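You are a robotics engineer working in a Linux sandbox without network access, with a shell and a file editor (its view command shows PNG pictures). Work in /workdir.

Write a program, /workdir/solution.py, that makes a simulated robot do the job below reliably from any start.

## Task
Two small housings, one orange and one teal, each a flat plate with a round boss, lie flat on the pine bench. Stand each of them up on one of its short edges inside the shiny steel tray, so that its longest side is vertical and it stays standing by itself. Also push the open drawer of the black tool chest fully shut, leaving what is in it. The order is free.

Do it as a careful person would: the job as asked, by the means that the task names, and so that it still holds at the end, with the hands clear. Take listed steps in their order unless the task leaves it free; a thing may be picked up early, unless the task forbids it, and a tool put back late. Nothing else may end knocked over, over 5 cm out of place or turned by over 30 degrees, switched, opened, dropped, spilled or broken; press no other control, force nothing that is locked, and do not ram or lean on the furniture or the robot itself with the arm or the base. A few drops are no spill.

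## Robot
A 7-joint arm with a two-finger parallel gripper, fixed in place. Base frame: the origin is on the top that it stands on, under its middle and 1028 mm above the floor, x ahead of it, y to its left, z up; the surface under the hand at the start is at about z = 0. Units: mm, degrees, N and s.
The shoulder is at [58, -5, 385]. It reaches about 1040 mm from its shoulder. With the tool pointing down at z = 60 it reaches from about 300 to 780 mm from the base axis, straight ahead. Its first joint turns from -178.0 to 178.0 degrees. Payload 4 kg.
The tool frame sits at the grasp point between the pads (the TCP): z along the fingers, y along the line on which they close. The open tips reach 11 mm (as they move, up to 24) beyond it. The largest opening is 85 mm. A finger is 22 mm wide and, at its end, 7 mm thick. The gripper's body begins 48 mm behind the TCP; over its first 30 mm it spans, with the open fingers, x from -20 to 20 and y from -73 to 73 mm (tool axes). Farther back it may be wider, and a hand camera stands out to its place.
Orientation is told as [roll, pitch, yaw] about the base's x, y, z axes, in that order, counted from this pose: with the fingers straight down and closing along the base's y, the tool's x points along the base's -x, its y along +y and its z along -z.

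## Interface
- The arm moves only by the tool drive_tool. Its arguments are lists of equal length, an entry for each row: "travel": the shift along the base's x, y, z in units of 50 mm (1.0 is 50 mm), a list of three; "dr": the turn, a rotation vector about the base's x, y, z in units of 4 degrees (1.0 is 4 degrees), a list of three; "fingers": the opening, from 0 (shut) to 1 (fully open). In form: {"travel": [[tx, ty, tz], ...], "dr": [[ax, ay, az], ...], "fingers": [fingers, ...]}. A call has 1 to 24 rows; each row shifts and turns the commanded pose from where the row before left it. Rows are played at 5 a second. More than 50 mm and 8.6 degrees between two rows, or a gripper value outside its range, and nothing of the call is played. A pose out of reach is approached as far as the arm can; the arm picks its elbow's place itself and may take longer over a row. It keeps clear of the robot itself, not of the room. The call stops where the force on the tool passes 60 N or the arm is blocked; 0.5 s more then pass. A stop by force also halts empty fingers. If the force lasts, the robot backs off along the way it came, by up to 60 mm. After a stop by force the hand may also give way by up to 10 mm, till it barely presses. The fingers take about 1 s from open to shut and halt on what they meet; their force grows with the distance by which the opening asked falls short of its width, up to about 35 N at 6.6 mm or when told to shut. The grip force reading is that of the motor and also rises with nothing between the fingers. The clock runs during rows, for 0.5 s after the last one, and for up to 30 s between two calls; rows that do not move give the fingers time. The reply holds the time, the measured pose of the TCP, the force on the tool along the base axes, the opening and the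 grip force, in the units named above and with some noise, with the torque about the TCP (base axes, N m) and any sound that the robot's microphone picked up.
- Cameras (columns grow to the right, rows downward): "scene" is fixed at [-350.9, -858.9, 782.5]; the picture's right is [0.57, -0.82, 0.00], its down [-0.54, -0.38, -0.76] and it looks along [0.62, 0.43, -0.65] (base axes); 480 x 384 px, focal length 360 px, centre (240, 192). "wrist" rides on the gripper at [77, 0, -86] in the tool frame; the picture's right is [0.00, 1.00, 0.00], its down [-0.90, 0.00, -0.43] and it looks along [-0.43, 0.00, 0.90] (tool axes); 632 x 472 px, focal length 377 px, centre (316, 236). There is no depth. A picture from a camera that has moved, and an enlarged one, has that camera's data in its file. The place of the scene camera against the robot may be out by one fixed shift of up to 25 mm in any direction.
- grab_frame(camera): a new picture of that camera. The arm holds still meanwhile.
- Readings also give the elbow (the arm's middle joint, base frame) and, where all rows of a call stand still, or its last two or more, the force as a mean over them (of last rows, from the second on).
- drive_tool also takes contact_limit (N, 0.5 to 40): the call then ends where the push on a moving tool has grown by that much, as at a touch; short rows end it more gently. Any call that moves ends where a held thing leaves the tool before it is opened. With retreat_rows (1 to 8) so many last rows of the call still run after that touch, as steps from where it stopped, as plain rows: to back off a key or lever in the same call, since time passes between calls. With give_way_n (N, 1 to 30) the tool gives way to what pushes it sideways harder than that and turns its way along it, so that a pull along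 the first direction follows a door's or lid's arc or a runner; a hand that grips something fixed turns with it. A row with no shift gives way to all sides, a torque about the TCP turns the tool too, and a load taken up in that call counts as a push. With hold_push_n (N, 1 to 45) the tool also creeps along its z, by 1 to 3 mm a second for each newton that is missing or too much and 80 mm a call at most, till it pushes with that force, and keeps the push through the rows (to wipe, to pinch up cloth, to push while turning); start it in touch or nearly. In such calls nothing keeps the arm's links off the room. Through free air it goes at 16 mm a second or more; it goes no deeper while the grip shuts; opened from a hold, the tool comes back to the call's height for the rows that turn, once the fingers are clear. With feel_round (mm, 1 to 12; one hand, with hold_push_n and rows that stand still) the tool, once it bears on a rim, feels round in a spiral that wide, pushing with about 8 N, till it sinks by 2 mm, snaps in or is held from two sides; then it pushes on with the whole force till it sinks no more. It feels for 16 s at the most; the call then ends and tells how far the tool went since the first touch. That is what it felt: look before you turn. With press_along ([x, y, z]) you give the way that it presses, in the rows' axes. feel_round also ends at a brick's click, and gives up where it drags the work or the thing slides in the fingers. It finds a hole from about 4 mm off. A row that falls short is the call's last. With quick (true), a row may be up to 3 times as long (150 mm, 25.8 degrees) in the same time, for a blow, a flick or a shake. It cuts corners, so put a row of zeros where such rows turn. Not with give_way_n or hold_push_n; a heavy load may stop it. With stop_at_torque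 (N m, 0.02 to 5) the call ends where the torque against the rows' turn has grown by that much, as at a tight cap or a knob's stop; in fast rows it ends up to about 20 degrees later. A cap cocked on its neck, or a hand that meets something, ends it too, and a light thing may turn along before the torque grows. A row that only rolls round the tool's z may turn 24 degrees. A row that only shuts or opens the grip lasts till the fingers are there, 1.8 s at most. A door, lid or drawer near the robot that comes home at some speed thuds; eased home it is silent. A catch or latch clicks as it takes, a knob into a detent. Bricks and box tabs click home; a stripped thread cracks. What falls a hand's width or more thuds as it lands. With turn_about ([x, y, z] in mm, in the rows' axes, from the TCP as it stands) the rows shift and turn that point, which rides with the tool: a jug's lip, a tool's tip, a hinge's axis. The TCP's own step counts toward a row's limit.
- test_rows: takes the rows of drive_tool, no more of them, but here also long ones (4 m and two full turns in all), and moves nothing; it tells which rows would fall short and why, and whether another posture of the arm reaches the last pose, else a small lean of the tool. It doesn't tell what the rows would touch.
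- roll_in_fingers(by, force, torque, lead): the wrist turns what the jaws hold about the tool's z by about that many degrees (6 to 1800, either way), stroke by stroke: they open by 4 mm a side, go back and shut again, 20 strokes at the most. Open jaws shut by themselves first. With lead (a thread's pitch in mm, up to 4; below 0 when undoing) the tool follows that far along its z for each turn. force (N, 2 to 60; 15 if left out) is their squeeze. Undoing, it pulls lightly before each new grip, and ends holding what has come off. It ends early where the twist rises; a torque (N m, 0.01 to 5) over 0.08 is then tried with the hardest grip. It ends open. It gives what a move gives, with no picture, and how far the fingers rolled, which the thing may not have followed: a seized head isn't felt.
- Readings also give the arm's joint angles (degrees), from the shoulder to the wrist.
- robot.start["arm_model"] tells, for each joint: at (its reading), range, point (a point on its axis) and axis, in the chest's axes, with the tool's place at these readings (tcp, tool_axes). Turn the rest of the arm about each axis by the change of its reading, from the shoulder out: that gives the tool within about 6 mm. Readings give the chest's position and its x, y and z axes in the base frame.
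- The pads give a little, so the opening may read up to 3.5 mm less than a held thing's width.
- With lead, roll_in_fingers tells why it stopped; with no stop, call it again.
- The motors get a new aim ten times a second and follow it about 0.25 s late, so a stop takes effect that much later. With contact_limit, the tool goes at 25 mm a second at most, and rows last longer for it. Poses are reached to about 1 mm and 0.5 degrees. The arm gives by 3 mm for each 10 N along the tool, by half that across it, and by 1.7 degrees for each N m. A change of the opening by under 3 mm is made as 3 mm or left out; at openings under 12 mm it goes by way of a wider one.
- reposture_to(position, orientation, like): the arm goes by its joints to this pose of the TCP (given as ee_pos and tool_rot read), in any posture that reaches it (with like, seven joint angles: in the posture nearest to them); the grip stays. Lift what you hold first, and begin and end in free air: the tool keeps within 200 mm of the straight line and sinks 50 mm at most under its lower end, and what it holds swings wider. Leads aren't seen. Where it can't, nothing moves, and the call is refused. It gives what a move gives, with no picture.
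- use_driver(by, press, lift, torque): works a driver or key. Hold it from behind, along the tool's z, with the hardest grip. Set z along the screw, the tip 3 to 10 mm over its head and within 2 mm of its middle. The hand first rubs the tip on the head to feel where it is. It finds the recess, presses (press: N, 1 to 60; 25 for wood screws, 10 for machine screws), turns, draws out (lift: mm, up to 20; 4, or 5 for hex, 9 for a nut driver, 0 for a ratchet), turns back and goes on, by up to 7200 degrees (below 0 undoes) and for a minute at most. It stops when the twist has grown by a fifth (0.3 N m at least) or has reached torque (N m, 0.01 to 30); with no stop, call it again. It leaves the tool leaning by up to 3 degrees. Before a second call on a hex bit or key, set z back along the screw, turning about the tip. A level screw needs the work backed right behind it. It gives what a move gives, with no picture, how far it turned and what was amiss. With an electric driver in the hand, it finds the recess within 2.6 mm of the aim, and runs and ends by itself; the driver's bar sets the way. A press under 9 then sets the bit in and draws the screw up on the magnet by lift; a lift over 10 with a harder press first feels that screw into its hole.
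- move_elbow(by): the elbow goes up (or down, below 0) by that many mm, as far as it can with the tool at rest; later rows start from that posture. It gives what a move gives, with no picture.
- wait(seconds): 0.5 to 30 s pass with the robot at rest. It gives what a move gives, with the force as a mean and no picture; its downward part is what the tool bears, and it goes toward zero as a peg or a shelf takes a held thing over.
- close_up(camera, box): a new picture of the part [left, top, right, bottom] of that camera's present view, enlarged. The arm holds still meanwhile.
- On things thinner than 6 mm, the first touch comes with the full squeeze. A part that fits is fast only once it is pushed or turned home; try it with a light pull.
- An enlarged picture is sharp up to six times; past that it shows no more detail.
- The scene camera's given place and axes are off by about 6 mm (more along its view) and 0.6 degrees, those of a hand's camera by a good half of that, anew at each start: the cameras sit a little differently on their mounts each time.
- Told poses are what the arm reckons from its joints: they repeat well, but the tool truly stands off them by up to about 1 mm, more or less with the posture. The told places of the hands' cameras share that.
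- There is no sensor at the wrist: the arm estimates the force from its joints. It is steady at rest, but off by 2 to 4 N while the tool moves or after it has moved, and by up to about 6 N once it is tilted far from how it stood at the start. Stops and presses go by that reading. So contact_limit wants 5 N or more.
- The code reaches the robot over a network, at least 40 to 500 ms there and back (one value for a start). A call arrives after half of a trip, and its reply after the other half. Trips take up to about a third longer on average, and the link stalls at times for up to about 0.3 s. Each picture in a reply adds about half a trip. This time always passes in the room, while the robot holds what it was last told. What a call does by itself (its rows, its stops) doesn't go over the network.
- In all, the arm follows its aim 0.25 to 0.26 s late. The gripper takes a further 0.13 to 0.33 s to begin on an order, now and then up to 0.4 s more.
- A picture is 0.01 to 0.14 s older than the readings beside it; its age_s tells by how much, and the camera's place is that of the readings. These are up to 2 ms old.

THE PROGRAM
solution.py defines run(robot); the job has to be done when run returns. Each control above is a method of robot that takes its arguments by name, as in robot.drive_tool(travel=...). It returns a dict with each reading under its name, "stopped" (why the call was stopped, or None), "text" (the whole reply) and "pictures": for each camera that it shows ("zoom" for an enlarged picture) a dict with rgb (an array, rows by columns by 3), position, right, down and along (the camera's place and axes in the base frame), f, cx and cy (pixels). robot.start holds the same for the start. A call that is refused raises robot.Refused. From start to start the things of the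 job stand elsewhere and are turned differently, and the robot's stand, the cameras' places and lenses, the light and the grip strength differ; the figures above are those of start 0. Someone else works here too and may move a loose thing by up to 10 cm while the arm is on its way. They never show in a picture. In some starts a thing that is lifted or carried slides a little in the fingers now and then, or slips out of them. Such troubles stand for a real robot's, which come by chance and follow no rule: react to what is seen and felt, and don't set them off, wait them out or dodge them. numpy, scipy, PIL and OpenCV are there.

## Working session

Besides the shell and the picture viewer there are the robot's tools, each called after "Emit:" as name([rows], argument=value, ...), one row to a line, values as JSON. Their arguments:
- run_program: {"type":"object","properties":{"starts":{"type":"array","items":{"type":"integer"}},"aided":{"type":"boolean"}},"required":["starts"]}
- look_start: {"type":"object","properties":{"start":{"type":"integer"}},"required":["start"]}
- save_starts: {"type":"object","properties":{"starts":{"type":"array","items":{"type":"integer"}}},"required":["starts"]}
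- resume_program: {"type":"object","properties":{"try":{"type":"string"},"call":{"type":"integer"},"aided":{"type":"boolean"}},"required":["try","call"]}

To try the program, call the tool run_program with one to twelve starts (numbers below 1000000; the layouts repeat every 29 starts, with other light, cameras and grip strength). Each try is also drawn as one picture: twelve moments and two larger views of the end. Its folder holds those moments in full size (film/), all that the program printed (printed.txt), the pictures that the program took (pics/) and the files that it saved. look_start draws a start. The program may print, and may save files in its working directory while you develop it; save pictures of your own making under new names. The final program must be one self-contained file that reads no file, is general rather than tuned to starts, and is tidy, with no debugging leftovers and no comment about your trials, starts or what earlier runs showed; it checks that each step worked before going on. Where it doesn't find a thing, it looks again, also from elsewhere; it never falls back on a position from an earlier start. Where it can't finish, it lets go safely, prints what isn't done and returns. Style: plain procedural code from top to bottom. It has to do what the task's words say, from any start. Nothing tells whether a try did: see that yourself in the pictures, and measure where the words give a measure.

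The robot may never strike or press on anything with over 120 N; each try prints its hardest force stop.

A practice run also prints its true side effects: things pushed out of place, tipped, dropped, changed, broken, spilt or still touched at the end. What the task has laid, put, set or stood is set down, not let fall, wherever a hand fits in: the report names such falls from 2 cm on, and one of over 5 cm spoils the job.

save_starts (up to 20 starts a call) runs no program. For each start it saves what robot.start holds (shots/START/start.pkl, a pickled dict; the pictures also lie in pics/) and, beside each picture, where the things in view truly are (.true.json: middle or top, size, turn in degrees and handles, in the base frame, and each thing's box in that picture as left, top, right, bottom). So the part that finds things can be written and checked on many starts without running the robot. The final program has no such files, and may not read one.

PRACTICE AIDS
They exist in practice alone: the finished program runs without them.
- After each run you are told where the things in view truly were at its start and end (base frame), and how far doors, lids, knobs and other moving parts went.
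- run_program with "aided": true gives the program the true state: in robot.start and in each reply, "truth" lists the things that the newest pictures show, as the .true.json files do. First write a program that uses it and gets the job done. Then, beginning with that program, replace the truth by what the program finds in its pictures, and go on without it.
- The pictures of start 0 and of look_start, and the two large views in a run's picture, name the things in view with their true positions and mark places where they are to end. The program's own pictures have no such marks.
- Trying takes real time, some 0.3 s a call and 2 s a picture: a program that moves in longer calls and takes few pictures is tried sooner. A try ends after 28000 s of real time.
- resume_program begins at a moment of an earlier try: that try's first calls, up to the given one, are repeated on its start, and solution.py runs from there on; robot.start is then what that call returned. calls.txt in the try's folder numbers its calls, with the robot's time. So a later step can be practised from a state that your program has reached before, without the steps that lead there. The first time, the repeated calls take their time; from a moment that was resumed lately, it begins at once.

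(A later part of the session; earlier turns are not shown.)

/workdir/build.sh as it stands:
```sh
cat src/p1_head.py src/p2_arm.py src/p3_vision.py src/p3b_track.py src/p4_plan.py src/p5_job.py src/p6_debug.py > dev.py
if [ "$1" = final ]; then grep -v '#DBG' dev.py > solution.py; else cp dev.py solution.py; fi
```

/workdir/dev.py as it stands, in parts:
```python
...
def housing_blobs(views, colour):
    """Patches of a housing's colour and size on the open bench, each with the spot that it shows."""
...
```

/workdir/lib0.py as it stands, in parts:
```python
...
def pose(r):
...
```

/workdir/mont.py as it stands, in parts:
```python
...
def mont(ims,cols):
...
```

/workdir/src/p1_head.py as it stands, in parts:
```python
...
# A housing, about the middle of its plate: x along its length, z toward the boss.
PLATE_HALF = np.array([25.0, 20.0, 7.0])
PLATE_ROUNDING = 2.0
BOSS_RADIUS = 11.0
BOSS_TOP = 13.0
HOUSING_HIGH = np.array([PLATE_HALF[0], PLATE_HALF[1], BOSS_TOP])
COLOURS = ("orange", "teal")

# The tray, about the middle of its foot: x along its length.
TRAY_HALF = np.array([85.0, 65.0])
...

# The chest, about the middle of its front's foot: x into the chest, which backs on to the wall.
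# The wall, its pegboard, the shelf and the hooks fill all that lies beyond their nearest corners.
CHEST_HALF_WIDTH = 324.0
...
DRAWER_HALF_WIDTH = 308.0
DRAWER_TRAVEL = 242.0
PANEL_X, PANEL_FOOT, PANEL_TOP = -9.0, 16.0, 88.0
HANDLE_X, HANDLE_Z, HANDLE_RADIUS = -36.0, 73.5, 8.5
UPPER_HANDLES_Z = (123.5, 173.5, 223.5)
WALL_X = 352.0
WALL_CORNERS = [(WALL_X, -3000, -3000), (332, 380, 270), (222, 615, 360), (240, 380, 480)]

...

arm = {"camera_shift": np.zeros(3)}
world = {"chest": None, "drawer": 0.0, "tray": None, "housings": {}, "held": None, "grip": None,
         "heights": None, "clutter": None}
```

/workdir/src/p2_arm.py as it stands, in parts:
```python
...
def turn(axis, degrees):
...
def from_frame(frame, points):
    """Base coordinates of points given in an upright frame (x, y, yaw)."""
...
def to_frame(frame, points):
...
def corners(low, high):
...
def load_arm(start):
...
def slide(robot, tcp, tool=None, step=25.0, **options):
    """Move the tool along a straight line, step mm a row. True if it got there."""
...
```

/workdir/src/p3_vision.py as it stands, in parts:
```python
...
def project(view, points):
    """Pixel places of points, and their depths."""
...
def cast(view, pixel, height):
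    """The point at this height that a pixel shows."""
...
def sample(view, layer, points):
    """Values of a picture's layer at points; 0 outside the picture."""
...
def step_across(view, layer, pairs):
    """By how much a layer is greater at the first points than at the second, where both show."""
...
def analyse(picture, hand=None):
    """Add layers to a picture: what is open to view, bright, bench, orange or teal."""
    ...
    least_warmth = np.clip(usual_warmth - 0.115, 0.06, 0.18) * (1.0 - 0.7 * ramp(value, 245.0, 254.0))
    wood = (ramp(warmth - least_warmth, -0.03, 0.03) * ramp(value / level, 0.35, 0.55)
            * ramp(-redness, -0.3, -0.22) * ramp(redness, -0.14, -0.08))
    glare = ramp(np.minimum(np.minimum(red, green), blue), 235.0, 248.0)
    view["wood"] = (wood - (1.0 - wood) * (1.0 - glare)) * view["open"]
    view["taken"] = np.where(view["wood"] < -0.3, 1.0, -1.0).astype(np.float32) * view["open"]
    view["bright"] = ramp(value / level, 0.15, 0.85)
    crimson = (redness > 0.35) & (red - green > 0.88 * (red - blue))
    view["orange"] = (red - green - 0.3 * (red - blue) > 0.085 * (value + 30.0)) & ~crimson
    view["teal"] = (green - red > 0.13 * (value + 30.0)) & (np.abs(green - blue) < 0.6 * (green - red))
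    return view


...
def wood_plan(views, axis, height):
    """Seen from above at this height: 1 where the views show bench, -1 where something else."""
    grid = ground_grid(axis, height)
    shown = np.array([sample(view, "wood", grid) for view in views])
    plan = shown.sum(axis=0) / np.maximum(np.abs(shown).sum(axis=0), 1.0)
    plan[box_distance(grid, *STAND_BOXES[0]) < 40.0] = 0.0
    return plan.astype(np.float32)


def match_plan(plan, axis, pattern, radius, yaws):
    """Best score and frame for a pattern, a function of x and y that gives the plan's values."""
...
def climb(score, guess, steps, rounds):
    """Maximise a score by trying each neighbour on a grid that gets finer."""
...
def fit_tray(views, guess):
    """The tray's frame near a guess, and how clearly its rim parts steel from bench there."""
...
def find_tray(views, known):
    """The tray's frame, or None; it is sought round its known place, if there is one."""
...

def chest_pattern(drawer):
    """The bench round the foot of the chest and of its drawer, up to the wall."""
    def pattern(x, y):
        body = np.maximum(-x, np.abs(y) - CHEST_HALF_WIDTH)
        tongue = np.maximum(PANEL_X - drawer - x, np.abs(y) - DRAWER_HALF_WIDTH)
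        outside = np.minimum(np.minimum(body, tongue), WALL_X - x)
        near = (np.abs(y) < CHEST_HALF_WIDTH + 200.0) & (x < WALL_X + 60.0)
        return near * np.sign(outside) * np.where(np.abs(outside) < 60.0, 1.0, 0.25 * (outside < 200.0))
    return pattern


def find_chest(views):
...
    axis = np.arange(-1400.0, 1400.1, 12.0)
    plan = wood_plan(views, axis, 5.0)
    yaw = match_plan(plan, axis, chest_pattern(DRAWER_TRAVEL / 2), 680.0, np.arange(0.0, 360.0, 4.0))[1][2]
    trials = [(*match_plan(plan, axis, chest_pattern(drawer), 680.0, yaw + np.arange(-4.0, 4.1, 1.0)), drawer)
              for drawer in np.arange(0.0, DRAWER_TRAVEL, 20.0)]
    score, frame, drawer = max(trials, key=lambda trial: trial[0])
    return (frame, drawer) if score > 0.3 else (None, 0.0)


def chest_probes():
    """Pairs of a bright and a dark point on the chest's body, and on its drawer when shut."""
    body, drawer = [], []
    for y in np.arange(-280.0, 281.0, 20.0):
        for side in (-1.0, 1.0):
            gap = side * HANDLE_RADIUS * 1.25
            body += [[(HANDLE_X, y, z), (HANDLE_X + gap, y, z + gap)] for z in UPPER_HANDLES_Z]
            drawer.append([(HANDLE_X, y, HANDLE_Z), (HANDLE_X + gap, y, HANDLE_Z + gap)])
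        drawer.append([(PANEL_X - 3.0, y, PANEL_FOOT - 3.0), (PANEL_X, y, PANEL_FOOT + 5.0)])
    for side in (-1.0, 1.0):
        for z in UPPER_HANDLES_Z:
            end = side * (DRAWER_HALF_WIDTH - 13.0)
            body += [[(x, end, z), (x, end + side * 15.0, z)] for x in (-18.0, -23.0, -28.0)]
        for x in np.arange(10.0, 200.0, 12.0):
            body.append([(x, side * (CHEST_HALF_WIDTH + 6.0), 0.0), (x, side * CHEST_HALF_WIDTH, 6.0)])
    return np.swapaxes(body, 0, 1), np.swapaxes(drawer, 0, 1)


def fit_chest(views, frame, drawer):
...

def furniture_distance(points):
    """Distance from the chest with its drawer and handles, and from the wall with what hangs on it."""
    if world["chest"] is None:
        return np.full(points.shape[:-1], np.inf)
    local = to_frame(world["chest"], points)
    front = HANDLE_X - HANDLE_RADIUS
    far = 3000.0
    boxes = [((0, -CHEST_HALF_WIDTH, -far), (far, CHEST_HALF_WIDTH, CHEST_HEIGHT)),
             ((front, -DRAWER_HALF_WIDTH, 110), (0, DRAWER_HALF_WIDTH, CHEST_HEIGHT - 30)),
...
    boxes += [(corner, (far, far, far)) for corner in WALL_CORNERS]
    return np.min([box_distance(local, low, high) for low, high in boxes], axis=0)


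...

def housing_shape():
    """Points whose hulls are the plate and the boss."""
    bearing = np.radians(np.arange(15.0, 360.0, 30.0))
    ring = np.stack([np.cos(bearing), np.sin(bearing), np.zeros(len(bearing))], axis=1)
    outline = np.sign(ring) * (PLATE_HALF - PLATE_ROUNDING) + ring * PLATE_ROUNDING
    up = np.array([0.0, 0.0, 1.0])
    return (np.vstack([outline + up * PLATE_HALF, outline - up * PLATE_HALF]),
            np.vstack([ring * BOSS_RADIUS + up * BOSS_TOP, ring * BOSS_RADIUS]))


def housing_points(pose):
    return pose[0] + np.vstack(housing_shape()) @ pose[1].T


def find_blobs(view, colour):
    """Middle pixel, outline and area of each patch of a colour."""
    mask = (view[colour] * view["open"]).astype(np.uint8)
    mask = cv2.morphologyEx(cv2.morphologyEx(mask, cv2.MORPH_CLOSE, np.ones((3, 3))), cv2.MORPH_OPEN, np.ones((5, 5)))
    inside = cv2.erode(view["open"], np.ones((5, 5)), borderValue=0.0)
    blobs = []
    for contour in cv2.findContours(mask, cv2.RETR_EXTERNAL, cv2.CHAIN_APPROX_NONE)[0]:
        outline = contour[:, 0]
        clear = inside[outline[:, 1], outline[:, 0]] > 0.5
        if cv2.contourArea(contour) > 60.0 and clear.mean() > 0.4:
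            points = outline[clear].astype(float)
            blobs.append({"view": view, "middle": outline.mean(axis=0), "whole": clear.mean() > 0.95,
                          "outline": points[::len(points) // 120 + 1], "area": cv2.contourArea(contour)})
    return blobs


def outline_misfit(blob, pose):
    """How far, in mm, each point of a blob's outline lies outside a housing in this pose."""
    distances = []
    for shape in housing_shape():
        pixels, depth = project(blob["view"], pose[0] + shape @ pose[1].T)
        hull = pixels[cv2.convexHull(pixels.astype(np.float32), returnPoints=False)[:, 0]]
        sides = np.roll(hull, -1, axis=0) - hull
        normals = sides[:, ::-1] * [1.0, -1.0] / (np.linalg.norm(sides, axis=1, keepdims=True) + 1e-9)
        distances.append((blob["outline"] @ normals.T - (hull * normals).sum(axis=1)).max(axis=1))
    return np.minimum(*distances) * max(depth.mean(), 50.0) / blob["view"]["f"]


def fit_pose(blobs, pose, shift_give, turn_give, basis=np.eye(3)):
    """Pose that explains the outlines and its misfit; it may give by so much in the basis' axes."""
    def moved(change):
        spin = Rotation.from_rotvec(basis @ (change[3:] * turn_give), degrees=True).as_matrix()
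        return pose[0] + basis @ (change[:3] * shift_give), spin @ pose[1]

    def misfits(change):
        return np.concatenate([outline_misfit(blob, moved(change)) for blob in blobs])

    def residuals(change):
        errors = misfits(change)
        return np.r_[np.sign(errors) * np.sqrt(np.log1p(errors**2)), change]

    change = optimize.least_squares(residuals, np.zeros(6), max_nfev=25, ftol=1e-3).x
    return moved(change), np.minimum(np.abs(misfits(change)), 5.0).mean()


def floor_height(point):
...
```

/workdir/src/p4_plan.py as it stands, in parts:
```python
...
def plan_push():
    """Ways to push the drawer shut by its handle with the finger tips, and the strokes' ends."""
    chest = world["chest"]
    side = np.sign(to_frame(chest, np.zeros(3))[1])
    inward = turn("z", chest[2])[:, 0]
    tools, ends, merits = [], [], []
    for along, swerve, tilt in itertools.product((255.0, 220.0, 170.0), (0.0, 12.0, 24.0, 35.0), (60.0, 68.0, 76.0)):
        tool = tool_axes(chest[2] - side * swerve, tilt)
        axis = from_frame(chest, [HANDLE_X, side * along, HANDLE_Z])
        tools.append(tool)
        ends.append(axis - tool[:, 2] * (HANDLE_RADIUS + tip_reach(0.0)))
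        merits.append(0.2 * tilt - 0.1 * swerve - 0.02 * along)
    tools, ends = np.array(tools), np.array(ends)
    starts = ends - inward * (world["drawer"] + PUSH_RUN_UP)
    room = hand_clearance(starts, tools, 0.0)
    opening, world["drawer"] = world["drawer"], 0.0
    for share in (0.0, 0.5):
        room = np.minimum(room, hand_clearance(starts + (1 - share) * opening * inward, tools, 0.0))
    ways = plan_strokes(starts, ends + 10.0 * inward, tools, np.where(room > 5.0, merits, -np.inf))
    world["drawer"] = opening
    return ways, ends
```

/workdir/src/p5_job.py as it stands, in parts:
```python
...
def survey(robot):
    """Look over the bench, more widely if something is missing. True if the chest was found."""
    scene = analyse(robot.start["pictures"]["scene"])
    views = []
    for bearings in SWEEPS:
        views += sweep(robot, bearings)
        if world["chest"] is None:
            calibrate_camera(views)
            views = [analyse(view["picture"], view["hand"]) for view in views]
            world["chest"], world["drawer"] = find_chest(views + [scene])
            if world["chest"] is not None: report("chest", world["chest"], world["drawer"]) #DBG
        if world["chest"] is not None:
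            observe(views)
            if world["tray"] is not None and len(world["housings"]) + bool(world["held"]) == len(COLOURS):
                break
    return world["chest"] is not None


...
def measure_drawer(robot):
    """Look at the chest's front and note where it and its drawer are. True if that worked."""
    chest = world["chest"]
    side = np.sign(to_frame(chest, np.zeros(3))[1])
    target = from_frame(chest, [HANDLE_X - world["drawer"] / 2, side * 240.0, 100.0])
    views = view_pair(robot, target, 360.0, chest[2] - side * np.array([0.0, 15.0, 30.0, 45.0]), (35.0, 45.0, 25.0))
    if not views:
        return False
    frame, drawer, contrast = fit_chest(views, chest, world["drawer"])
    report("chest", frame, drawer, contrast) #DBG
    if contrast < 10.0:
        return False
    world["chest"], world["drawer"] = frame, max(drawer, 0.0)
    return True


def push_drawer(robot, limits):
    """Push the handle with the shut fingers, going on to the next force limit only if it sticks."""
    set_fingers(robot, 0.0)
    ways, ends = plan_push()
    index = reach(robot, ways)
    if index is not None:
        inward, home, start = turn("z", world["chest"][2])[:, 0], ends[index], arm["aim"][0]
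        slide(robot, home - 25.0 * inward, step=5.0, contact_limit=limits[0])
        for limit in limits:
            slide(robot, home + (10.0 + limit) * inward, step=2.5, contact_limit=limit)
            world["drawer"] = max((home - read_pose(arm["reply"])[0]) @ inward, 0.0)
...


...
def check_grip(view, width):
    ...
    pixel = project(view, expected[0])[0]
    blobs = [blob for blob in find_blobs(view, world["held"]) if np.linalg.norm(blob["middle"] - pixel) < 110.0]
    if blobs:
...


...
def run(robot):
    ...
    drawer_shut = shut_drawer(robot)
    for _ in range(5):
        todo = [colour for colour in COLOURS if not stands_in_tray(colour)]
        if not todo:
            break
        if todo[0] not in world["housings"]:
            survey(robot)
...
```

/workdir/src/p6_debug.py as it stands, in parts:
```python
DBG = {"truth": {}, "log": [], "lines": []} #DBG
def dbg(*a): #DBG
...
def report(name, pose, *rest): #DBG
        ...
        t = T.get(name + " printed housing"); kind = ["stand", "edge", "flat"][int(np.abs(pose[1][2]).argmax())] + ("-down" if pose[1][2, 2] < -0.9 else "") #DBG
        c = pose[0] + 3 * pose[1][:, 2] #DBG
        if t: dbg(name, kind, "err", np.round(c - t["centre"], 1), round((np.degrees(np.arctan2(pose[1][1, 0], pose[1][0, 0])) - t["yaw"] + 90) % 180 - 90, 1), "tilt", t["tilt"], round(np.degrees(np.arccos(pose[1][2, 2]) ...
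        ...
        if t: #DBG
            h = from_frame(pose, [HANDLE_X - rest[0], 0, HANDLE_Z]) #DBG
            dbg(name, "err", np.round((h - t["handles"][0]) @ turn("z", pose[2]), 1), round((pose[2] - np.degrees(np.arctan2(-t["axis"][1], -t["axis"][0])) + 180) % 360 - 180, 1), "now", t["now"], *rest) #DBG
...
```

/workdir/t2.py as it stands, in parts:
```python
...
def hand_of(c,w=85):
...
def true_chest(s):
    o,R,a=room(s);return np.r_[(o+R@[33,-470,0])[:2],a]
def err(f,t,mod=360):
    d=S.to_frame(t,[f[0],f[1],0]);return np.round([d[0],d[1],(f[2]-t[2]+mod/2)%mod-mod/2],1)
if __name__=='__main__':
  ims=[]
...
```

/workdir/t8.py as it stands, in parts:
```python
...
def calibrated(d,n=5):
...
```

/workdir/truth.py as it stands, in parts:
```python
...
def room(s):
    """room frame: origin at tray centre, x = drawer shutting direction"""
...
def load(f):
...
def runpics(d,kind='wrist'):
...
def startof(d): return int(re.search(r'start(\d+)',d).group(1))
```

```bash
cd /workdir && cat > show.py <<'EOF'
"""show.py run times [crop]: wrist pictures at robot times, with blob outlines (magenta) and the believed housings (green)"""
from t2 import *
import sys
def rundir(name): return sorted(glob.glob('runs/'+name))[-1]
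def logged(d):
    L=pickle.load(open(d+'/log.pkl','rb'));F=sorted(glob.glob(d+'/pics/*_wrist.png'))[1:]
    return list(zip(L,F[-len(L):]))
def view(l,f):
    S.arm['camera_shift']=l['shift'];return S.analyse(load(f[:-4]),l['hand'])
def draw(v,crop=None):
    im=np.ascontiguousarray(v['rgb'][:,:,::-1]);k=1;o=np.zeros(2)
    if crop is not None:
        px=np.clip(S.project(v,crop)[0].astype(int),[70,70],[562,402]);o=px-70;k=3
        im=cv2.resize(im[o[1]:o[1]+140,o[0]:o[0]+140],None,fx=3,fy=3,interpolation=cv2.INTER_CUBIC)
    for col in S.COLOURS:
        for b in S.find_blobs(v,col):
            for p in b['outline']: cv2.circle(im,tuple(int(x) for x in (p-o+.5)*k),1,(255,0,255),-1)
    return im
if __name__=='__main__':
    ims=[]
    for name,ts in zip(sys.argv[2::2],sys.argv[3::2]):
        P=logged(rundir(name))
        for t in ts.split(','):
            l,f=min(P,key=lambda p:abs(p[0]['t']-float(t)));v=view(l,f);crop=None
            if sys.argv[1]=='tray': crop=np.r_[l['world']['tray'][:2],20]
            elif sys.argv[1] in S.COLOURS: crop=[x for x in l['truth'] if x['name'].startswith(sys.argv[1]+' printed')][0]['centre']
            im=draw(v,crop);cv2.putText(im,f"{name} t={l['t']:.0f}",(5,20),0,.6,(0,0,255),2);ims.append(im)
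    cv2.imwrite('v/a.png',mont(ims,2 if sys.argv[1]=='full' else 3))
EOF
python show.py orange 010_start17 134,136,142,144,149,151 010_start1 141,143,214
```

```text
(no output)
```

View /workdir/v/a.png

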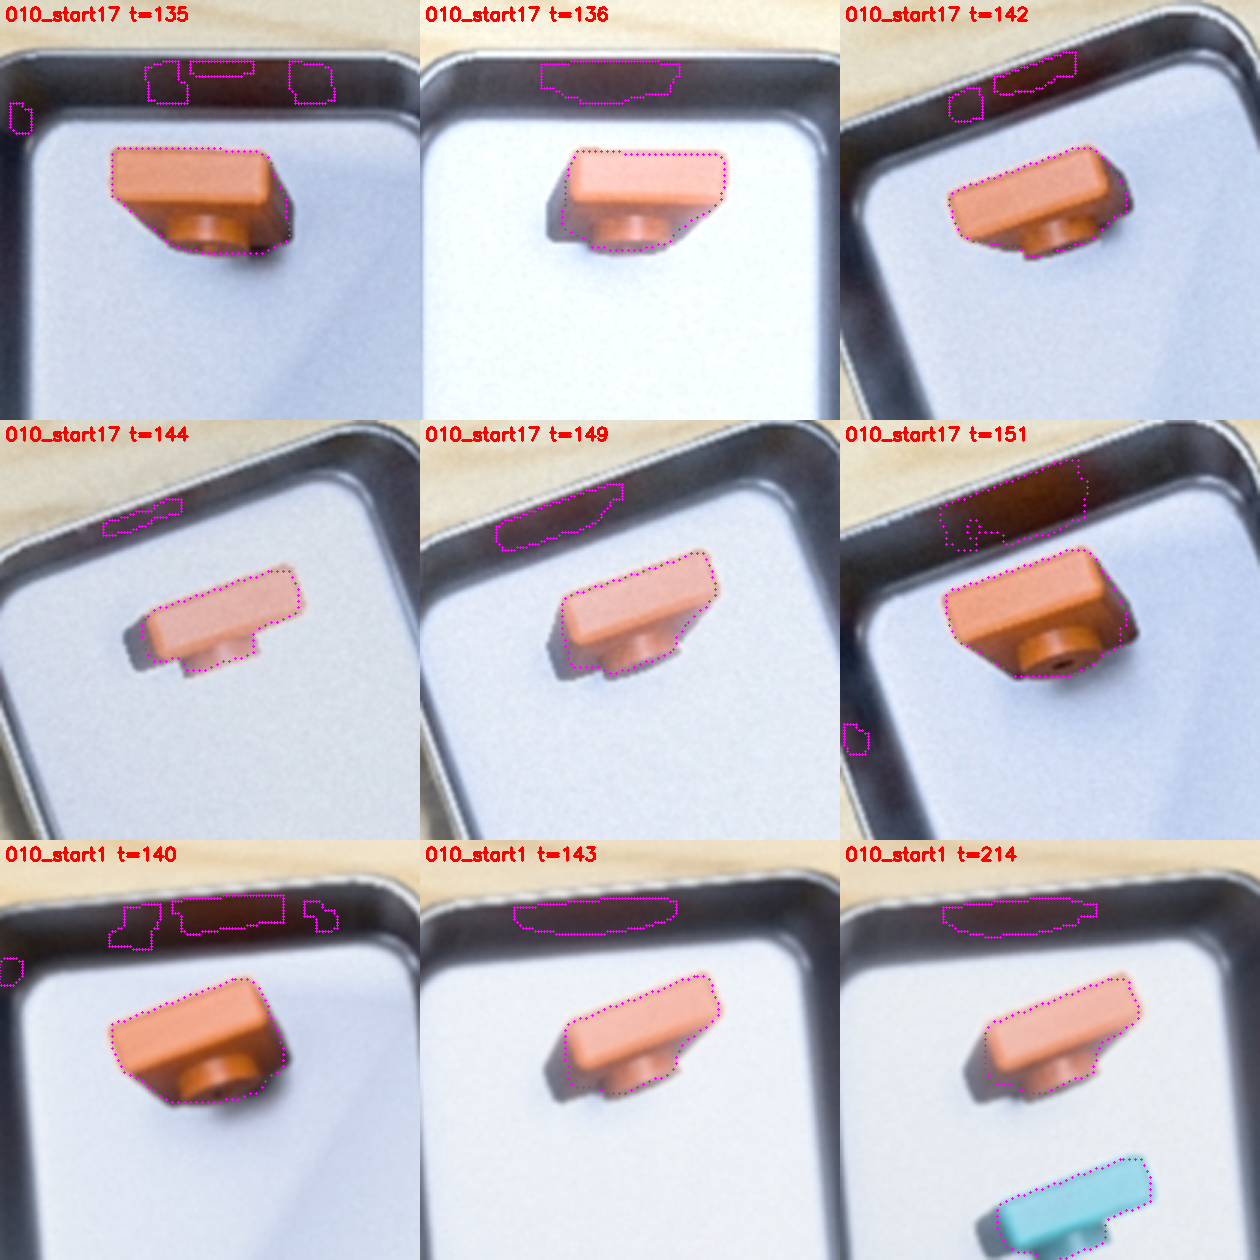

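```bash
cd /workdir && python - <<'EOF'
p='/workdir/src/p3_vision.py'
s=open(p).read()
a=s.index('def housing_shape');b=s.index('def housing_points')
s=s[:a]+'''def housing_shape():
    """Points whose hulls are the plate, with its edges eased, and the boss."""
    plate = np.vstack([corners(-half, half) for half in PLATE_HALF - PLATE_CHAMFER * (1.0 - np.eye(3))])
    bearing = np.radians(np.arange(0.0, 360.0, 30.0))
    ring = BOSS_RADIUS * np.stack([np.cos(bearing), np.sin(bearing), np.zeros(len(bearing))], axis=1)
    return plate, np.vstack([ring + [0.0, 0.0, height] for height in (PLATE_HALF[2], BOSS_TOP)])


'''+s[b:]
a=s.index('def outline_misfit');b=s.index('def fit_pose')
s=s[:a]+'''def hull_distance(blob, points):
    """How far, in mm, each point of a blob's outline lies outside the picture of a convex body."""
    pixels, depth = project(blob["view"], points)
    hull = pixels[cv2.convexHull(pixels.astype(np.float32), returnPoints=False)[:, 0]]
    sides = np.roll(hull, -1, axis=0) - hull
    normals = sides[:, ::-1] * [1.0, -1.0] / (np.linalg.norm(sides, axis=1, keepdims=True) + 1e-9)
    outside = (blob["outline"] @ normals.T - (hull * normals).sum(axis=1)).max(axis=1)
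    return (outside - blob["swell"]) * max(depth.mean(), 50.0) / blob["view"]["f"]


def outline_misfit(blob, pose):
    """Misfit of a blob's outline to a housing in this pose. Faces seen aslant may lack its colour."""
    plate, boss = HOUSING_SHAPE
    sight = (blob["view"]["position"] - pose[0]) @ pose[1]
    main = np.abs(sight).argmax()
    face = plate[plate[:, main] * sight[main] > 0.0]
    whole, front, knob = (hull_distance(blob, pose[0] + part @ pose[1].T) for part in (plate, face, boss))
    whole = np.minimum(whole, knob)
    return np.where(whole > 0.0, whole, 0.25 * whole + 0.75 * np.minimum(front, 0.0))


'''+s[b:]
s=s.replace('''"area": cv2.contourArea(contour)})''','''"area": cv2.contourArea(contour),
                          "swell": SWELL[colour]})''')
s=s.replace('''    view["orange"] = (red - green - 0.3 * (red - blue) > 0.085 * (value + 30.0)) & ~crimson
    view["teal"] = (green - red > 0.13 * (value + 30.0)) & (np.abs(green - blue) < 0.6 * (green - red))
''','''    orange = (red - green - 0.3 * (red - blue) > 0.085 * (value + 30.0)) & ~crimson
    teal = (green - red > 0.13 * (value + 30.0)) & (np.abs(green - blue) < 0.6 * (green - red))
    view["orange"] = orange & (value > 0.36 * level)
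    view["teal"] = teal & (value > 0.22 * level)
''')
s=s.replace('''    plan = shown.sum(axis=0) / np.maximum(np.abs(shown).sum(axis=0), 1.0)
''','''    plan = shown.sum(axis=0) / np.maximum(np.abs(shown).sum(axis=0), 1.0)
''')
s=s.replace("def housing_points(pose):\n    return pose[0] + np.vstack(housing_shape())","HOUSING_SHAPE = housing_shape()\n\n\ndef housing_points(pose):\n    return pose[0] + np.vstack(HOUSING_SHAPE)")
open(p,'w').write(s)
p='/workdir/src/p1_head.py'
s=open(p).read()
s=s.replace("[25.0, 20.0, 7.0]","[25.0, 20.0, 6.0]").replace("PLATE_ROUNDING = 2.0","PLATE_CHAMFER = 1.2").replace("BOSS_RADIUS = 11.0","BOSS_RADIUS = 10.0").replace("BOSS_TOP = 13.0","BOSS_TOP = 14.0")
s=s.replace('COLOURS = ("orange", "teal")\n','COLOURS = ("orange", "teal")\nSWELL = {"orange": 0.0, "teal": 0.0}\n')
open(p,'w').write(s)
p='/workdir/src/p6_debug.py'
s=open(p).read()
s=s.replace("pose[0] + 3 * pose[1][:, 2]","pose[0] + 4 * pose[1][:, 2]")
open(p,'w').write(s)
EOF
sh build.sh
cat > t13.py <<'EOF'
from show import *
np.set_printoptions(suppress=True,linewidth=200)
B=[]
for name in ('010_start1','010_start17','010_start4'):
    for l,f in logged(rundir(name))[7:32]:
        v=view(l,f)
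        for t in l['truth']:
            col=t['name'].split()[0]
            if 'housing' in t['name'] and t['tilt']==0:
                p=(np.array(t['centre'])-[0,0,4],S.turn('z',t['yaw']))
                for b in S.find_blobs(v,col):
                    if np.linalg.norm(b['middle']-S.project(v,p[0])[0])<25 and b['area']>600: B.append((col,b,p,name,l['t'],S.project(v,p[0])[1]))
print(len(B))
for col,b,p,name,t,dep in B[::2]:
    r=[]
    for sw in (-.5,0,.5,1,1.5):
        b['swell']=sw;q,m=S.fit_pose([b],p,[30,30,.1],[.01,.01,40]);r.append(m)
    print(col,name,round(t),round(dep),b['whole'],np.round(r,2))
EOF
python t13.py
```

```text
52
orange 010_start1 76 330 True [0.59 0.31 0.31 0.58 0.97]
orange 010_start1 78 331 True [0.48 0.27 0.33 0.63 1.04]
orange 010_start1 88 200 True [0.36 0.18 0.18 0.33 0.57]
orange 010_start1 103 136 False [0.14 0.09 0.16 0.26 0.37]
teal 010_start1 143 331 True [0.26 0.38 0.53 0.77 1.07]
teal 010_start1 149 330 True [0.24 0.46 0.87 1.3  1.74]
teal 010_start1 173 136 False [0.22 0.33 0.47 0.61 0.76]
teal 010_start17 72 328 False [0.2  0.21 0.25 0.3  0.34]
teal 010_start17 74 327 False [0.31 0.25 0.47 0.8  1.21]
orange 010_start17 98 133 False [0.24 0.27 0.33 0.41 0.5 ]
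teal 010_start17 162 560 True [0.42 0.51 0.97 1.56 2.46]
teal 010_start17 185 559 True [0.33 0.52 0.98 1.7  2.45]
teal 010_start17 195 560 True [0.36 0.52 1.03 1.72 2.45]
orange 010_start4 33 566 True [0.49 0.55 1.19 1.93 2.58]
teal 010_start4 35 566 True [0.41 0.69 1.34 2.12 2.63]
orange 010_start4 59 399 False [0.16 0.13 0.16 0.19 0.25]
teal 010_start4 61 418 True [0.43 0.68 1.04 1.46 1.85]
teal 010_start4 90 394 True [0.32 0.59 0.93 1.33 1.71]
teal 010_start4 117 392 True [0.35 0.63 0.99 1.36 1.74]
teal 010_start4 144 390 True [0.36 0.64 1.01 1.37 1.74]
teal 010_start4 172 390 True [0.34 0.59 0.97 1.33 1.7 ]
teal 010_start4 174 332 True [0.27 0.5  0.79 1.08 1.38]
teal 010_start4 177 334 False [0.17 0.25 0.36 0.45 0.54]
orange 010_start4 204 125 False [0.31 0.22 0.15 0.15 0.19]
orange 010_start4 249 334 True [0.33 0.26 0.51 0.93 1.35]
orange 010_start4 261 203 True [0.12 0.18 0.36 0.59 0.83]
```

```bash
cd /workdir && python - <<'EOF'
p='/workdir/src/p3_vision.py'
s=open(p).read()
s=s.replace('''"area": cv2.contourArea(contour),
                          "swell": SWELL[colour]})''','''"area": cv2.contourArea(contour)})''')
s=s.replace('(outside - blob["swell"]) *','outside *')
s=s.replace("green - red > 0.13 *","green - red > 0.07 *")
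open(p,'w').write(s)
p='/workdir/src/p1_head.py'
s=open(p).read()
s=s.replace('SWELL = {"orange": 0.0, "teal": 0.0}\n','')
open(p,'w').write(s)
EOF
sh build.sh
cat > t14.py <<'EOF'
from show import *
import sys
np.set_printoptions(suppress=True,linewidth=200)
S.load_arm(pickle.load(open('shots/0/start.pkl','rb')))
def classes(blobs):
    out=[]
    for rest,height in ((np.eye(3),6),(S.turn("x",180),14),(S.turn("x",90),20),(S.turn("y",90),25)):
        height+=S.floor_height(S.cast(blobs[0]["view"],blobs[0]["middle"],height))
        middle=np.mean([S.cast(b["view"],b["middle"],height) for b in blobs],0)
        poses=[(middle,S.turn("z",y)@rest) for y in range(0,360 if height>19 else 180,15)]
        poses.sort(key=lambda pose:sum(np.abs(S.outline_misfit(b,pose)).mean() for b in blobs))
        out.append(min(S.fit_pose(blobs,p,[30,30,.1],[.01,.01,40])[1] for p in poses[:2]))
    return np.round(out,2)
if __name__=='__main__':
 for name in sys.argv[1:]:
    P=logged(rundir(name))[:40]
    for k,(l,f) in enumerate(P):
        S.world.update(l['world']);col=l['world']['held']
        if col and l['world']['grip'] is not None:
            v=view(l,f);tcp,tool,w=l['hand'];g=l['world']['grip'];e=(tcp+tool@g[0],tool@g[1])
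            bl=[b for b in S.find_blobs(v,col) if np.linalg.norm(b['middle']-S.project(v,e[0])[0])<110]
            if bl:
                p,m=S.fit_pose([max(bl,key=lambda b:b['area'])],e,[6,3,6],[.5,8,.5],tool)
                print(name,round(l['t']),col,'hand',np.round((p[0]-e[0])@tool,1),np.round(S.Rotation.from_matrix(p[1]@e[1].T).as_rotvec(degrees=True)@tool,1)[1],round(m,2))
        elif k>8 and 1<l['t']-P[k-1][0]['t']<2.5:
            V=[view(*P[k-1]),view(l,f)]
            for t in l['truth']:
                if 'housing' in t['name']:
                    col=t['name'].split()[0];bl=[b for b in S.housing_blobs(V,col) if np.linalg.norm((b['spot']-t['centre'])[:2])<35]
                    if bl: print(name,round(l['t']),col,'tilt',t['tilt'],len(bl),classes(bl))
EOF
python t14.py 010_start1 010_start17 010_start4
```

```text
010_start1 78 orange tilt 0 2 [0.4  0.93 3.57 3.67]
010_start1 78 teal tilt 0 2 [0.45 1.04 3.04 2.8 ]
010_start1 103 orange hand [-1.  -0.  -0.1] -2.0 0.09
010_start1 112 orange hand [-4.6 -0.4  2.6] 6.7 1.59
010_start1 143 orange tilt 90 2 [3.1  3.47 1.04 0.47]
010_start1 143 teal tilt 0 1 [0.36 0.54 2.44 2.55]
010_start1 149 teal tilt 0 2 [0.49 1.21 3.37 3.46]
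010_start1 173 teal hand [-0.5 -0.6  3.9] -4.4 0.13
010_start1 184 teal hand [-5.4 -1.1  8.4] 0.9 2.38
010_start1 214 orange tilt 90 2 [3.31 3.63 1.11 0.53]
010_start1 214 teal tilt 90 2 [3.55 3.24 1.03 0.5 ]
010_start17 74 orange tilt 0 2 [0.31 0.96 3.4  3.83]
010_start17 74 teal tilt 0 2 [0.28 0.89 2.48 2.37]
010_start17 98 orange hand [-1.6 -0.3  2.9] 3.4 0.21
010_start17 108 orange hand [-4.6 -1.5  3.7] 12.1 1.18
010_start17 136 orange tilt 90 2 [3.13 3.17 0.95 0.56]
010_start17 144 orange tilt 90 2 [3.48 2.94 1.01 0.45]
010_start17 151 orange tilt 90 2 [2.99 2.96 1.22 0.55]
010_start4 61 orange tilt 0 2 [0.29 0.49 2.71 2.73]
010_start4 61 teal tilt 0 1 [0.68 0.94 1.99 1.83]
010_start4 90 orange tilt 0 1 [0.33 0.64 2.77 3.11]
010_start4 90 teal tilt 0 1 [0.59 0.89 2.14 1.05]
010_start4 117 orange tilt 0 1 [0.33 0.63 2.79 3.12]
010_start4 117 teal tilt 0 1 [0.63 0.94 2.21 1.11]
010_start4 144 orange tilt 0 1 [0.31 0.62 2.79 3.24]
010_start4 144 teal tilt 0 1 [0.64 0.96 2.16 1.17]
010_start4 172 orange tilt 0 1 [0.35 0.66 2.77 3.19]
010_start4 172 teal tilt 0 1 [0.59 0.88 2.22 1.2 ]
010_start4 177 orange tilt 0 2 [0.34 0.95 3.5  3.65]
010_start4 177 teal tilt 0 2 [0.44 0.61 1.66 1.18]
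010_start4 204 orange hand [-2.4 -0.4  2.2] -2.7 0.09
010_start4 207 orange hand [-4.  -0.3  2.7] -3.5 0.06
010_start4 252 orange tilt 0 2 [0.3  1.   3.37 3.86]
010_start4 275 orange hand [-1.1  0.   2.8] -0.2 0.07
010_start4 302 orange hand [-4.3 -0.6  4.7] 18.3 0.88
010_start4 312 orange hand [-1.1 -0.2  2.2] 0.8 0.12
010_start4 313 orange hand [ 0.3 -0.5  0.6] -2.8 0.11
010_start4 313 orange hand [-0.  -0.2  1.1] -1.8 0.14
010_start4 326 orange hand [-2.1 -0.1  2.4] 5.6 2.07
010_start4 335 orange hand [ 0.4 -0.6  0.5] 0.6 0.13
010_start4 336 orange hand [-0.4  0.3  1.6] 0.8 0.22
010_start4 336 orange hand [-2.   0.8  3.3] 8.2 0.29
```

```bash
cd /workdir && python - <<'EOF'
p='/workdir/src/p3_vision.py'
s=open(p).read()
s=s.replace('''    orange = (red - green - 0.3 * (red - blue) > 0.085 * (value + 30.0)) & ~crimson
    teal = (green - red > 0.07 * (value + 30.0)) & (np.abs(green - blue) < 0.6 * (green - red))
    view["orange"] = orange & (value > 0.36 * level)
    view["teal"] = teal & (value > 0.22 * level)
''','''    view["orange"] = (red - green - 0.3 * (red - blue) > 0.085 * (value + 30.0)) & ~crimson
    view["teal"] = (green - red > 0.08 * (value + 30.0)) & (np.abs(green - blue) < 0.6 * (green - red))
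''')
s=s.replace('''def find_blobs(view, colour):
    """Middle pixel, outline and area of each patch of a colour."""
    mask = (view[colour] * view["open"]).astype(np.uint8)''','''def find_blobs(view, colour, brightness=0.25):
    """Middle pixel, outline and area of each patch of a colour that is brighter than a reflection."""
    mask = (view[colour] * view["open"] * (view["bright"] > brightness)).astype(np.uint8)''')
s=s.replace('''    """Seen from above at this height: 1 where the views show bench, -1 where something else."""''','''    """Seen from above at this height: 1 where any view shows bench, negative where none does."""''')
s=s.replace('''    plan = shown.sum(axis=0) / np.maximum(np.abs(shown).sum(axis=0), 1.0)
''','''    plan = np.where(shown.max(axis=0) > 0.3, shown.max(axis=0), 0.6 * shown.min(axis=0))
''')
a=s.index('def chest_pattern');b=s.index('def furniture_distance')
s=s[:a]+'''def chest_pattern(drawer):
    """The bench round the near corner of the chest and of its drawer, and along the wall."""
    def pattern(x, y):
        tongue = np.maximum(PANEL_X - drawer - x, y - DRAWER_SIDE_Y)
        outside = np.minimum(np.minimum(np.maximum(-x, y), tongue), WALL_X - x)
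        near = (y > -250.0) & (y < 500.0) & (x < WALL_X + 100.0)
        return near * np.sign(outside) * np.where(np.abs(outside) < 70.0, 1.0, 0.25 * (outside < 200.0))
    return pattern


def find_chest(views):
    """The chest's rough frame and how far its drawer is out; no frame if it does not show."""
    axis = np.arange(-1400.0, 1400.1, 12.0)
    plan = wood_plan(views, axis, 5.0)
    yaw = match_plan(plan, axis, chest_pattern(DRAWER_TRAVEL / 2), 680.0, np.arange(0.0, 360.0, 4.0))[1][2]
    trials = [(*match_plan(plan, axis, chest_pattern(drawer), 680.0, yaw + np.arange(-4.0, 4.1, 1.0)), drawer)
              for drawer in np.arange(0.0, DRAWER_TRAVEL, 20.0)]
    score, frame, drawer = max(trials, key=lambda trial: trial[0])
    return (frame, drawer) if score > 0.4 else (None, 0.0)


def chest_probes():
    """Pairs of a bright and a dark point on the chest's body, and on its drawer when shut."""
    body, drawer = [], []
    for y in np.arange(-450.0, -40.0, 15.0):
        for gap in (-1.25 * HANDLE_RADIUS, 1.25 * HANDLE_RADIUS):
            body += [[(HANDLE_X, y, z), (HANDLE_X + gap, y, z + gap)] for z in UPPER_HANDLES_Z]
            drawer.append([(HANDLE_X, y, HANDLE_Z), (HANDLE_X + gap, y, HANDLE_Z + gap)])
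        drawer.append([(PANEL_X - 3.0, y, PANEL_FOOT - 3.0), (PANEL_X, y, PANEL_FOOT + 5.0)])
    for z, x in itertools.product(UPPER_HANDLES_Z, (-18.0, -23.0, -28.0)):
        body.append([(x, DRAWER_SIDE_Y - 13.0, z), (x, DRAWER_SIDE_Y + 2.0, z)])
    body += [[(x, 6.0, 0.0), (x, 0.0, 6.0)] for x in np.arange(10.0, 200.0, 12.0)]
    return np.swapaxes(body, 0, 1), np.swapaxes(drawer, 0, 1)


def fit_chest(views, frame, drawer):
    """Chest frame, drawer opening and contrast, from views of the front; the guess may be rough."""
    body_pairs, drawer_pairs = chest_probes()

    def probes(trial):
        body, front, side, yaw = trial
        pairs = np.concatenate([body_pairs + [body, side, 0], drawer_pairs + [front, side, 0]], axis=1)
        return from_frame(frame + [0.0, 0.0, yaw], pairs)

    def contrast(trial):
        return sum(step_across(view, "bright", probes(trial)).sum() for view in views)

    starts = []
    for yaw in (-3.0, -1.5, 0.0, 1.5, 3.0):
        front = max(np.arange(-60.0, 61.0, 4.0) - drawer, key=lambda x: contrast([0.0, x, 0.0, yaw]))
        body = max(np.arange(-60.0, 61.0, 4.0), key=lambda x: contrast([x, front, 0.0, yaw]))
        side = max(np.arange(-60.0, 61.0, 4.0), key=lambda y: contrast([body, front, y, yaw]))
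        starts.append([body, front, side, yaw])
    body, front, side, yaw = best = climb(contrast, max(starts, key=contrast), [3.0, 3.0, 3.0, 0.6], 3)
    origin = from_frame(frame + [0.0, 0.0, yaw], [body, side, 0.0])
    seen = sum(sample(view, "open", probes(best)[0]).sum() for view in views)
    return np.r_[origin[:2], frame[2] + yaw], body - front, contrast(best) / max(seen, 200.0)


'''+s[b:]
s=s.replace('''    boxes = [((0, -CHEST_HALF_WIDTH, -far), (far, CHEST_HALF_WIDTH, CHEST_HEIGHT)),
             ((front, -DRAWER_HALF_WIDTH, 110), (0, DRAWER_HALF_WIDTH, CHEST_HEIGHT - 30)),
             ((front - world["drawer"], -DRAWER_HALF_WIDTH, -far), (0, DRAWER_HALF_WIDTH, PANEL_TOP))]
''','''    boxes = [((0, -far, -far), (far, 0, CHEST_HEIGHT)),
             ((front, -far, 110), (0, DRAWER_SIDE_Y, CHEST_HEIGHT - 30)),
             ((front - world["drawer"], -far, -far), (0, DRAWER_SIDE_Y, PANEL_TOP))]
''')
open(p,'w').write(s)

p='/workdir/src/p1_head.py'
s=open(p).read()
a=s.index('# The chest, about');b=s.index('PANEL_X, PANEL_FOOT')
s=s[:a]+'''# The chest, about the foot of its front corner on the robot's side: x into it, y away from it.
# The wall, its pegboard, the shelf and the hooks fill all that lies beyond their nearest corners.
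CHEST_HEIGHT = 375.0
DRAWER_SIDE_Y = -16.0
DRAWER_TRAVEL = 242.0
'''+s[b:]
s=s.replace("(332, 380, 270), (222, 615, 360), (240, 380, 480)]","(332, 55, 270), (222, 290, 360), (240, 55, 480)]")
open(p,'w').write(s)

p='/workdir/src/p4_plan.py'
s=open(p).read()
s=s.replace('''    side = np.sign(to_frame(chest, np.zeros(3))[1])
''','')
s=s.replace("(255.0, 220.0, 170.0)","(70.0, 105.0, 155.0)").replace("chest[2] - side * swerve","chest[2] - swerve").replace("[HANDLE_X, side * along, HANDLE_Z]","[HANDLE_X, -along, HANDLE_Z]").replace("- 0.02 * along)","+ 0.02 * along)")
open(p,'w').write(s)

p='/workdir/src/p5_job.py'
s=open(p).read()
s=s.replace('''    side = np.sign(to_frame(chest, np.zeros(3))[1])
''','')
s=s.replace("side * 240.0, 100.0]","-85.0, 100.0]").replace("chest[2] - side * np.array","chest[2] - np.array")
s=s.replace("if contrast < 10.0:","if contrast < 0.3:")
s=s.replace("home - 25.0 * inward, step=5.0, contact_limit=limits[0])\n","home - 60.0 * inward, step=5.0, contact_limit=limits[0])\n        for x in (40, 30, 20, 10): slide(robot, home - x * inward, step=2.0, contact_limit=limits[0]); dbg('  at', x, np.round(np.array(arm['reply']['ft_force']) @ inward, 1)) #DBG\n")
s=s.replace('find_blobs(view, world["held"]) if','find_blobs(view, world["held"], 0.0) if')
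s=s.replace("for _ in range(5):\n        todo","for _ in range(6):\n        todo")
s=s.replace('''        if todo[0] not in world["housings"]:''','''        if todo[0] not in world["housings"] or world["tray"] is None:''')
open(p,'w').write(s)

p='/workdir/src/p6_debug.py'
s=open(p).read()
s=s.replace("[HANDLE_X - rest[0], 0, HANDLE_Z]","[HANDLE_X - rest[0], -328, HANDLE_Z]")
open(p,'w').write(s)
p='/workdir/t2.py'
s=open(p).read()
s=s.replace("[33,-470,0]","[33,-142,0]")
open(p,'w').write(s)
EOF
sh build.sh
cat > t15.py <<'EOF'
from t8 import *
from show import logged,view
import sys
S.load_arm(pickle.load(open('shots/0/start.pkl','rb')))
for d in sorted(sum([glob.glob('runs/'+a) for a in sys.argv[1:]],[])):
    s=startof(d);P,_=calibrated(d);tc=true_chest(s);o,R,a=room(s)
    V=[S.analyse(c,hand_of(c)) for c in P[1:6]];sc=S.analyse(runpics(d,'scene')[0])
    axis=np.arange(-1400.,1400.1,12.);plan=S.wood_plan(V+[sc],axis,5.)
    Rr=sorted([S.match_plan(plan,axis,S.chest_pattern(120),680,[y]) for y in np.arange(0,360,4.)],key=lambda r:-r[0]);e=[err(r[1],tc) for r in Rr]
    wrong=max([r[0] for r,x in zip(Rr,e) if np.hypot(*x[:2])>70 or abs(x[2])>15])
    f,dr=S.find_chest(V+[sc]);S.world.update(chest=f,drawer=dr,tray=None)
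    tr=S.find_tray(V,None)
    print(s,f is not None and err(f,tc),dr,round(float(Rr[0][0]),2),round(float(wrong),2),'tray',tr is not None and (err(tr,np.r_[o[:2],a],180),round(float(S.fit_tray(V,tr)[1]),2)),end=' ')
    if os.path.exists(d+'/log.pkl') and s!=4:
        L=logged(d)
        for k,g in ((5,dr),(7,0.)):
            f2,d2,c=S.fit_chest([view(*L[k]),view(*L[k+1])],f,g);print(err(f2,tc),d2,round(float(c),2),end=' ')
    print()
EOF
python t15.py '006*' '008*' '010*'
```

```text
0 [-11.  -8.   0.] 100.0 0.75 0.46 tray (array([ 0. ,  1.5, -0.7]), 0.94) Traceback (most recent call last):
  File "/workdir/t15.py", line 17, in <module>
    f2,d2,c=S.fit_chest([view(*L[k]),view(*L[k+1])],f,g);print(err(f2,tc),d2,round(float(c),2),end=' ')
                               ~^^^
IndexError: list index out of range
```

```bash
cd /workdir && sed -i "s#os.path.exists(d+'/log.pkl') and s!=4#os.path.exists(d+'/log.txt') and s!=4#" t15.py && python t15.py '006*' '008*' '010*' | sed 's/array//'
```

```text
0 [-11.  -8.   0.] 100.0 0.75 0.46 tray (([ 0. ,  1.5, -0.7]), 0.94) 
25 [-8.6 -6.3 -1. ] 100.0 0.72 0.45 tray (([-0.4, -1.2,  0.6]), 0.94) 
31 [0.6 2.9 1. ] 120.0 0.7 0.47 tray (([1.7, 1.6, 0.2]), 0.98) 
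7 [-13. -18.   0.] 120.0 0.67 0.46 tray (([-1., -1., -0.]), 0.96) 
31 [-16.4 -81.9  -1. ] 100.0 0.62 0.62 tray (([ 1.7,  0.2, -0.1]), 0.96) 
58 [ 1.  4. -2.] 120.0 0.69 0.52 tray (([ 0.5,  3. , -0.3]), 0.91) 
60 [-24.9 -22.5  -2. ] 100.0 0.68 0.49 tray (([-0.7,  1.3, -0.2]), 0.97) 
63 [-33.4 -16.9  -3. ] 80.0 0.68 0.49 tray (([ 0.7,  0.6, -0.2]), 0.98) 
65 [-13. -42.   0.] 100.0 0.66 0.54 tray (([-2.5, -1.5, -0. ]), 0.96) 
72 [-17.8 -16.9  -2. ] 120.0 0.71 0.49 tray (([-0.7,  2. , -0.2]), 0.89) 
75 [11. -6.  0.] 140.0 0.72 0.51 tray (([ 4. , -2. , -0.3]), 0.89) 
80 [-13.  -2.   0.] 100.0 0.7 0.49 tray (([ 1. ,  4. , -0.4]), 0.87) 
82 [-13. -22.   0.] 140.0 0.7 0.5 tray (([-2.5,  3.5,  0. ]), 0.89) 
83 [ -0.1 -14.8   2. ] 120.0 0.68 0.48 tray (([ 1.4, -1.5,  0.2]), 0.77) 
1 [-7.9 -8.4  0. ] 120.0 0.71 0.51 tray (([0.7, 0.6, 0.1]), 0.93) [-2.3  1.4  0.6] 112.0 0.7 [-2.2  0.4  0.3] -46.25 0.75 
17 [-13.  -6.   0.] 120.0 0.76 0.49 tray (([ 3.,  2., -1.]), 0.85) [-1.8  1.2  0. ] 109.75 0.72 [-0.2  0.5  0. ] 2.25 0.76 
4 [-8.6 -9.1  0. ] 120.0 0.69 0.5 tray (([-0. , -0.1,  0.2]), 0.97) 
```

```bash
cd /workdir && python - <<'EOF'
p='/workdir/src/p3_vision.py'
s=open(p).read()
s=s.replace('''    """Seen from above at this height: 1 where any view shows bench, negative where none does."""''','''    """Seen from above at this height: 1 where the views show bench, -1 where something else."""''')
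s=s.replace('''    plan = np.where(shown.max(axis=0) > 0.3, shown.max(axis=0), 0.6 * shown.min(axis=0))
''','''    plan = shown.sum(axis=0) / np.maximum(np.abs(shown).sum(axis=0), 1.0)
''')
s=s.replace("def find_chest(views):","def find_chest(views, scene):")
s=s.replace('''    plan = wood_plan(views, axis, 5.0)
    yaw =''','''    plan = wood_plan(views, axis, 5.0)
    plan = np.where(plan != 0.0, plan, 0.5 * wood_plan([scene], axis, 5.0))
    yaw =''')
s=s.replace('''        front = max(np.arange(-60.0, 61.0, 4.0) - drawer, key=lambda x: contrast([0.0, x, 0.0, yaw]))
        body = max(np.arange(-60.0, 61.0, 4.0), key=lambda x: contrast([x, front, 0.0, yaw]))
''','''        body = max(np.arange(-48.0, 49.0, 4.0), key=lambda x: contrast([x, -DRAWER_TRAVEL, 0.0, yaw]))
        front = max(body - np.arange(0.0, DRAWER_TRAVEL, 4.0), key=lambda x: contrast([body, x, 0.0, yaw]))
''')
s=s.replace("def fit_chest(views, frame, drawer):","def fit_chest(views, frame):")
open(p,'w').write(s)
p='/workdir/src/p1_head.py'
s=open(p).read()
s=s.replace("(123.5, 173.5, 223.5)","(123.5, 173.5, 223.5, 273.5)")
open(p,'w').write(s)
p='/workdir/src/p5_job.py'
s=open(p).read()
s=s.replace('fit_chest(views, chest, world["drawer"])','fit_chest(views, chest)').replace("find_chest(views + [scene])","find_chest(views, scene)").replace("contrast < 0.3:","contrast < 0.45:")
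s=s.replace("home + (10.0 + limit) * inward","home + 70.0 * inward")
open(p,'w').write(s)
s=open('t15.py').read()
s=s.replace("plan=S.wood_plan(V+[sc],axis,5.)","plan=S.wood_plan(V,axis,5.);plan=np.where(plan!=0,plan,.5*S.wood_plan([sc],axis,5.))").replace("find_chest(V+[sc])","find_chest(V,sc)").replace("],f,g)","],f)")
open('t15.py','w').write(s)
EOF
sh build.sh; python t15.py '006*' '008*' '010*' | sed 's/array//;s/tray ([^)]*)[^)]*)//'
```

```text
0 [-11.  -8.   0.] 120.0 0.86 0.5  
25 [-8.6 -6.3  0. ] 120.0 0.83 0.54  
31 [0.6 2.9 2. ] 120.0 0.78 0.5  
7 [-1. -6.  2.] 160.0 0.77 0.46  
31 [-7.9 -5.6  1. ] 120.0 0.77 0.5  
58 [-11.  -8.   0.] 120.0 0.72 0.5  
60 [-24.9 -22.5  -2. ] 140.0 0.77 0.57  
63 [-7.9 -8.4  1. ] 120.0 0.83 0.51  
65 [-13.  -6.   0.] 120.0 0.84 0.59  
72 [-0.9  0.1  1. ] 140.0 0.8 0.48  
75 [-1. -6.  2.] 140.0 0.82 0.54  
80 [-13.  10.   0.] 120.0 0.83 0.56  
82 [-13. -22.   0.] 140.0 0.84 0.58  
83 [-8.6 -6.3  0. ] 120.0 0.84 0.52  
1 [0.6 0.1 1. ] 140.0 0.78 0.53  [-2.   1.6  0.6] 112.0 0.71 [-1.9  0.1  0.2] 1.0 0.75 
17 [-13.  -6.   0.] 140.0 0.79 0.49  [-1.8  1.2  0. ] 109.75 0.72 [-2.6  0.6  0.4] 1.5 0.75 
4 [-0.1 -0.6  1. ] 140.0 0.78 0.55  
```

```bash
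cd /workdir && sed -i 's/if score > 0.4 else (None, 0.0)/if score > 0.6 else (None, 0.0)/' src/p3_vision.py && sh build.sh
```

```text
(no output)
```

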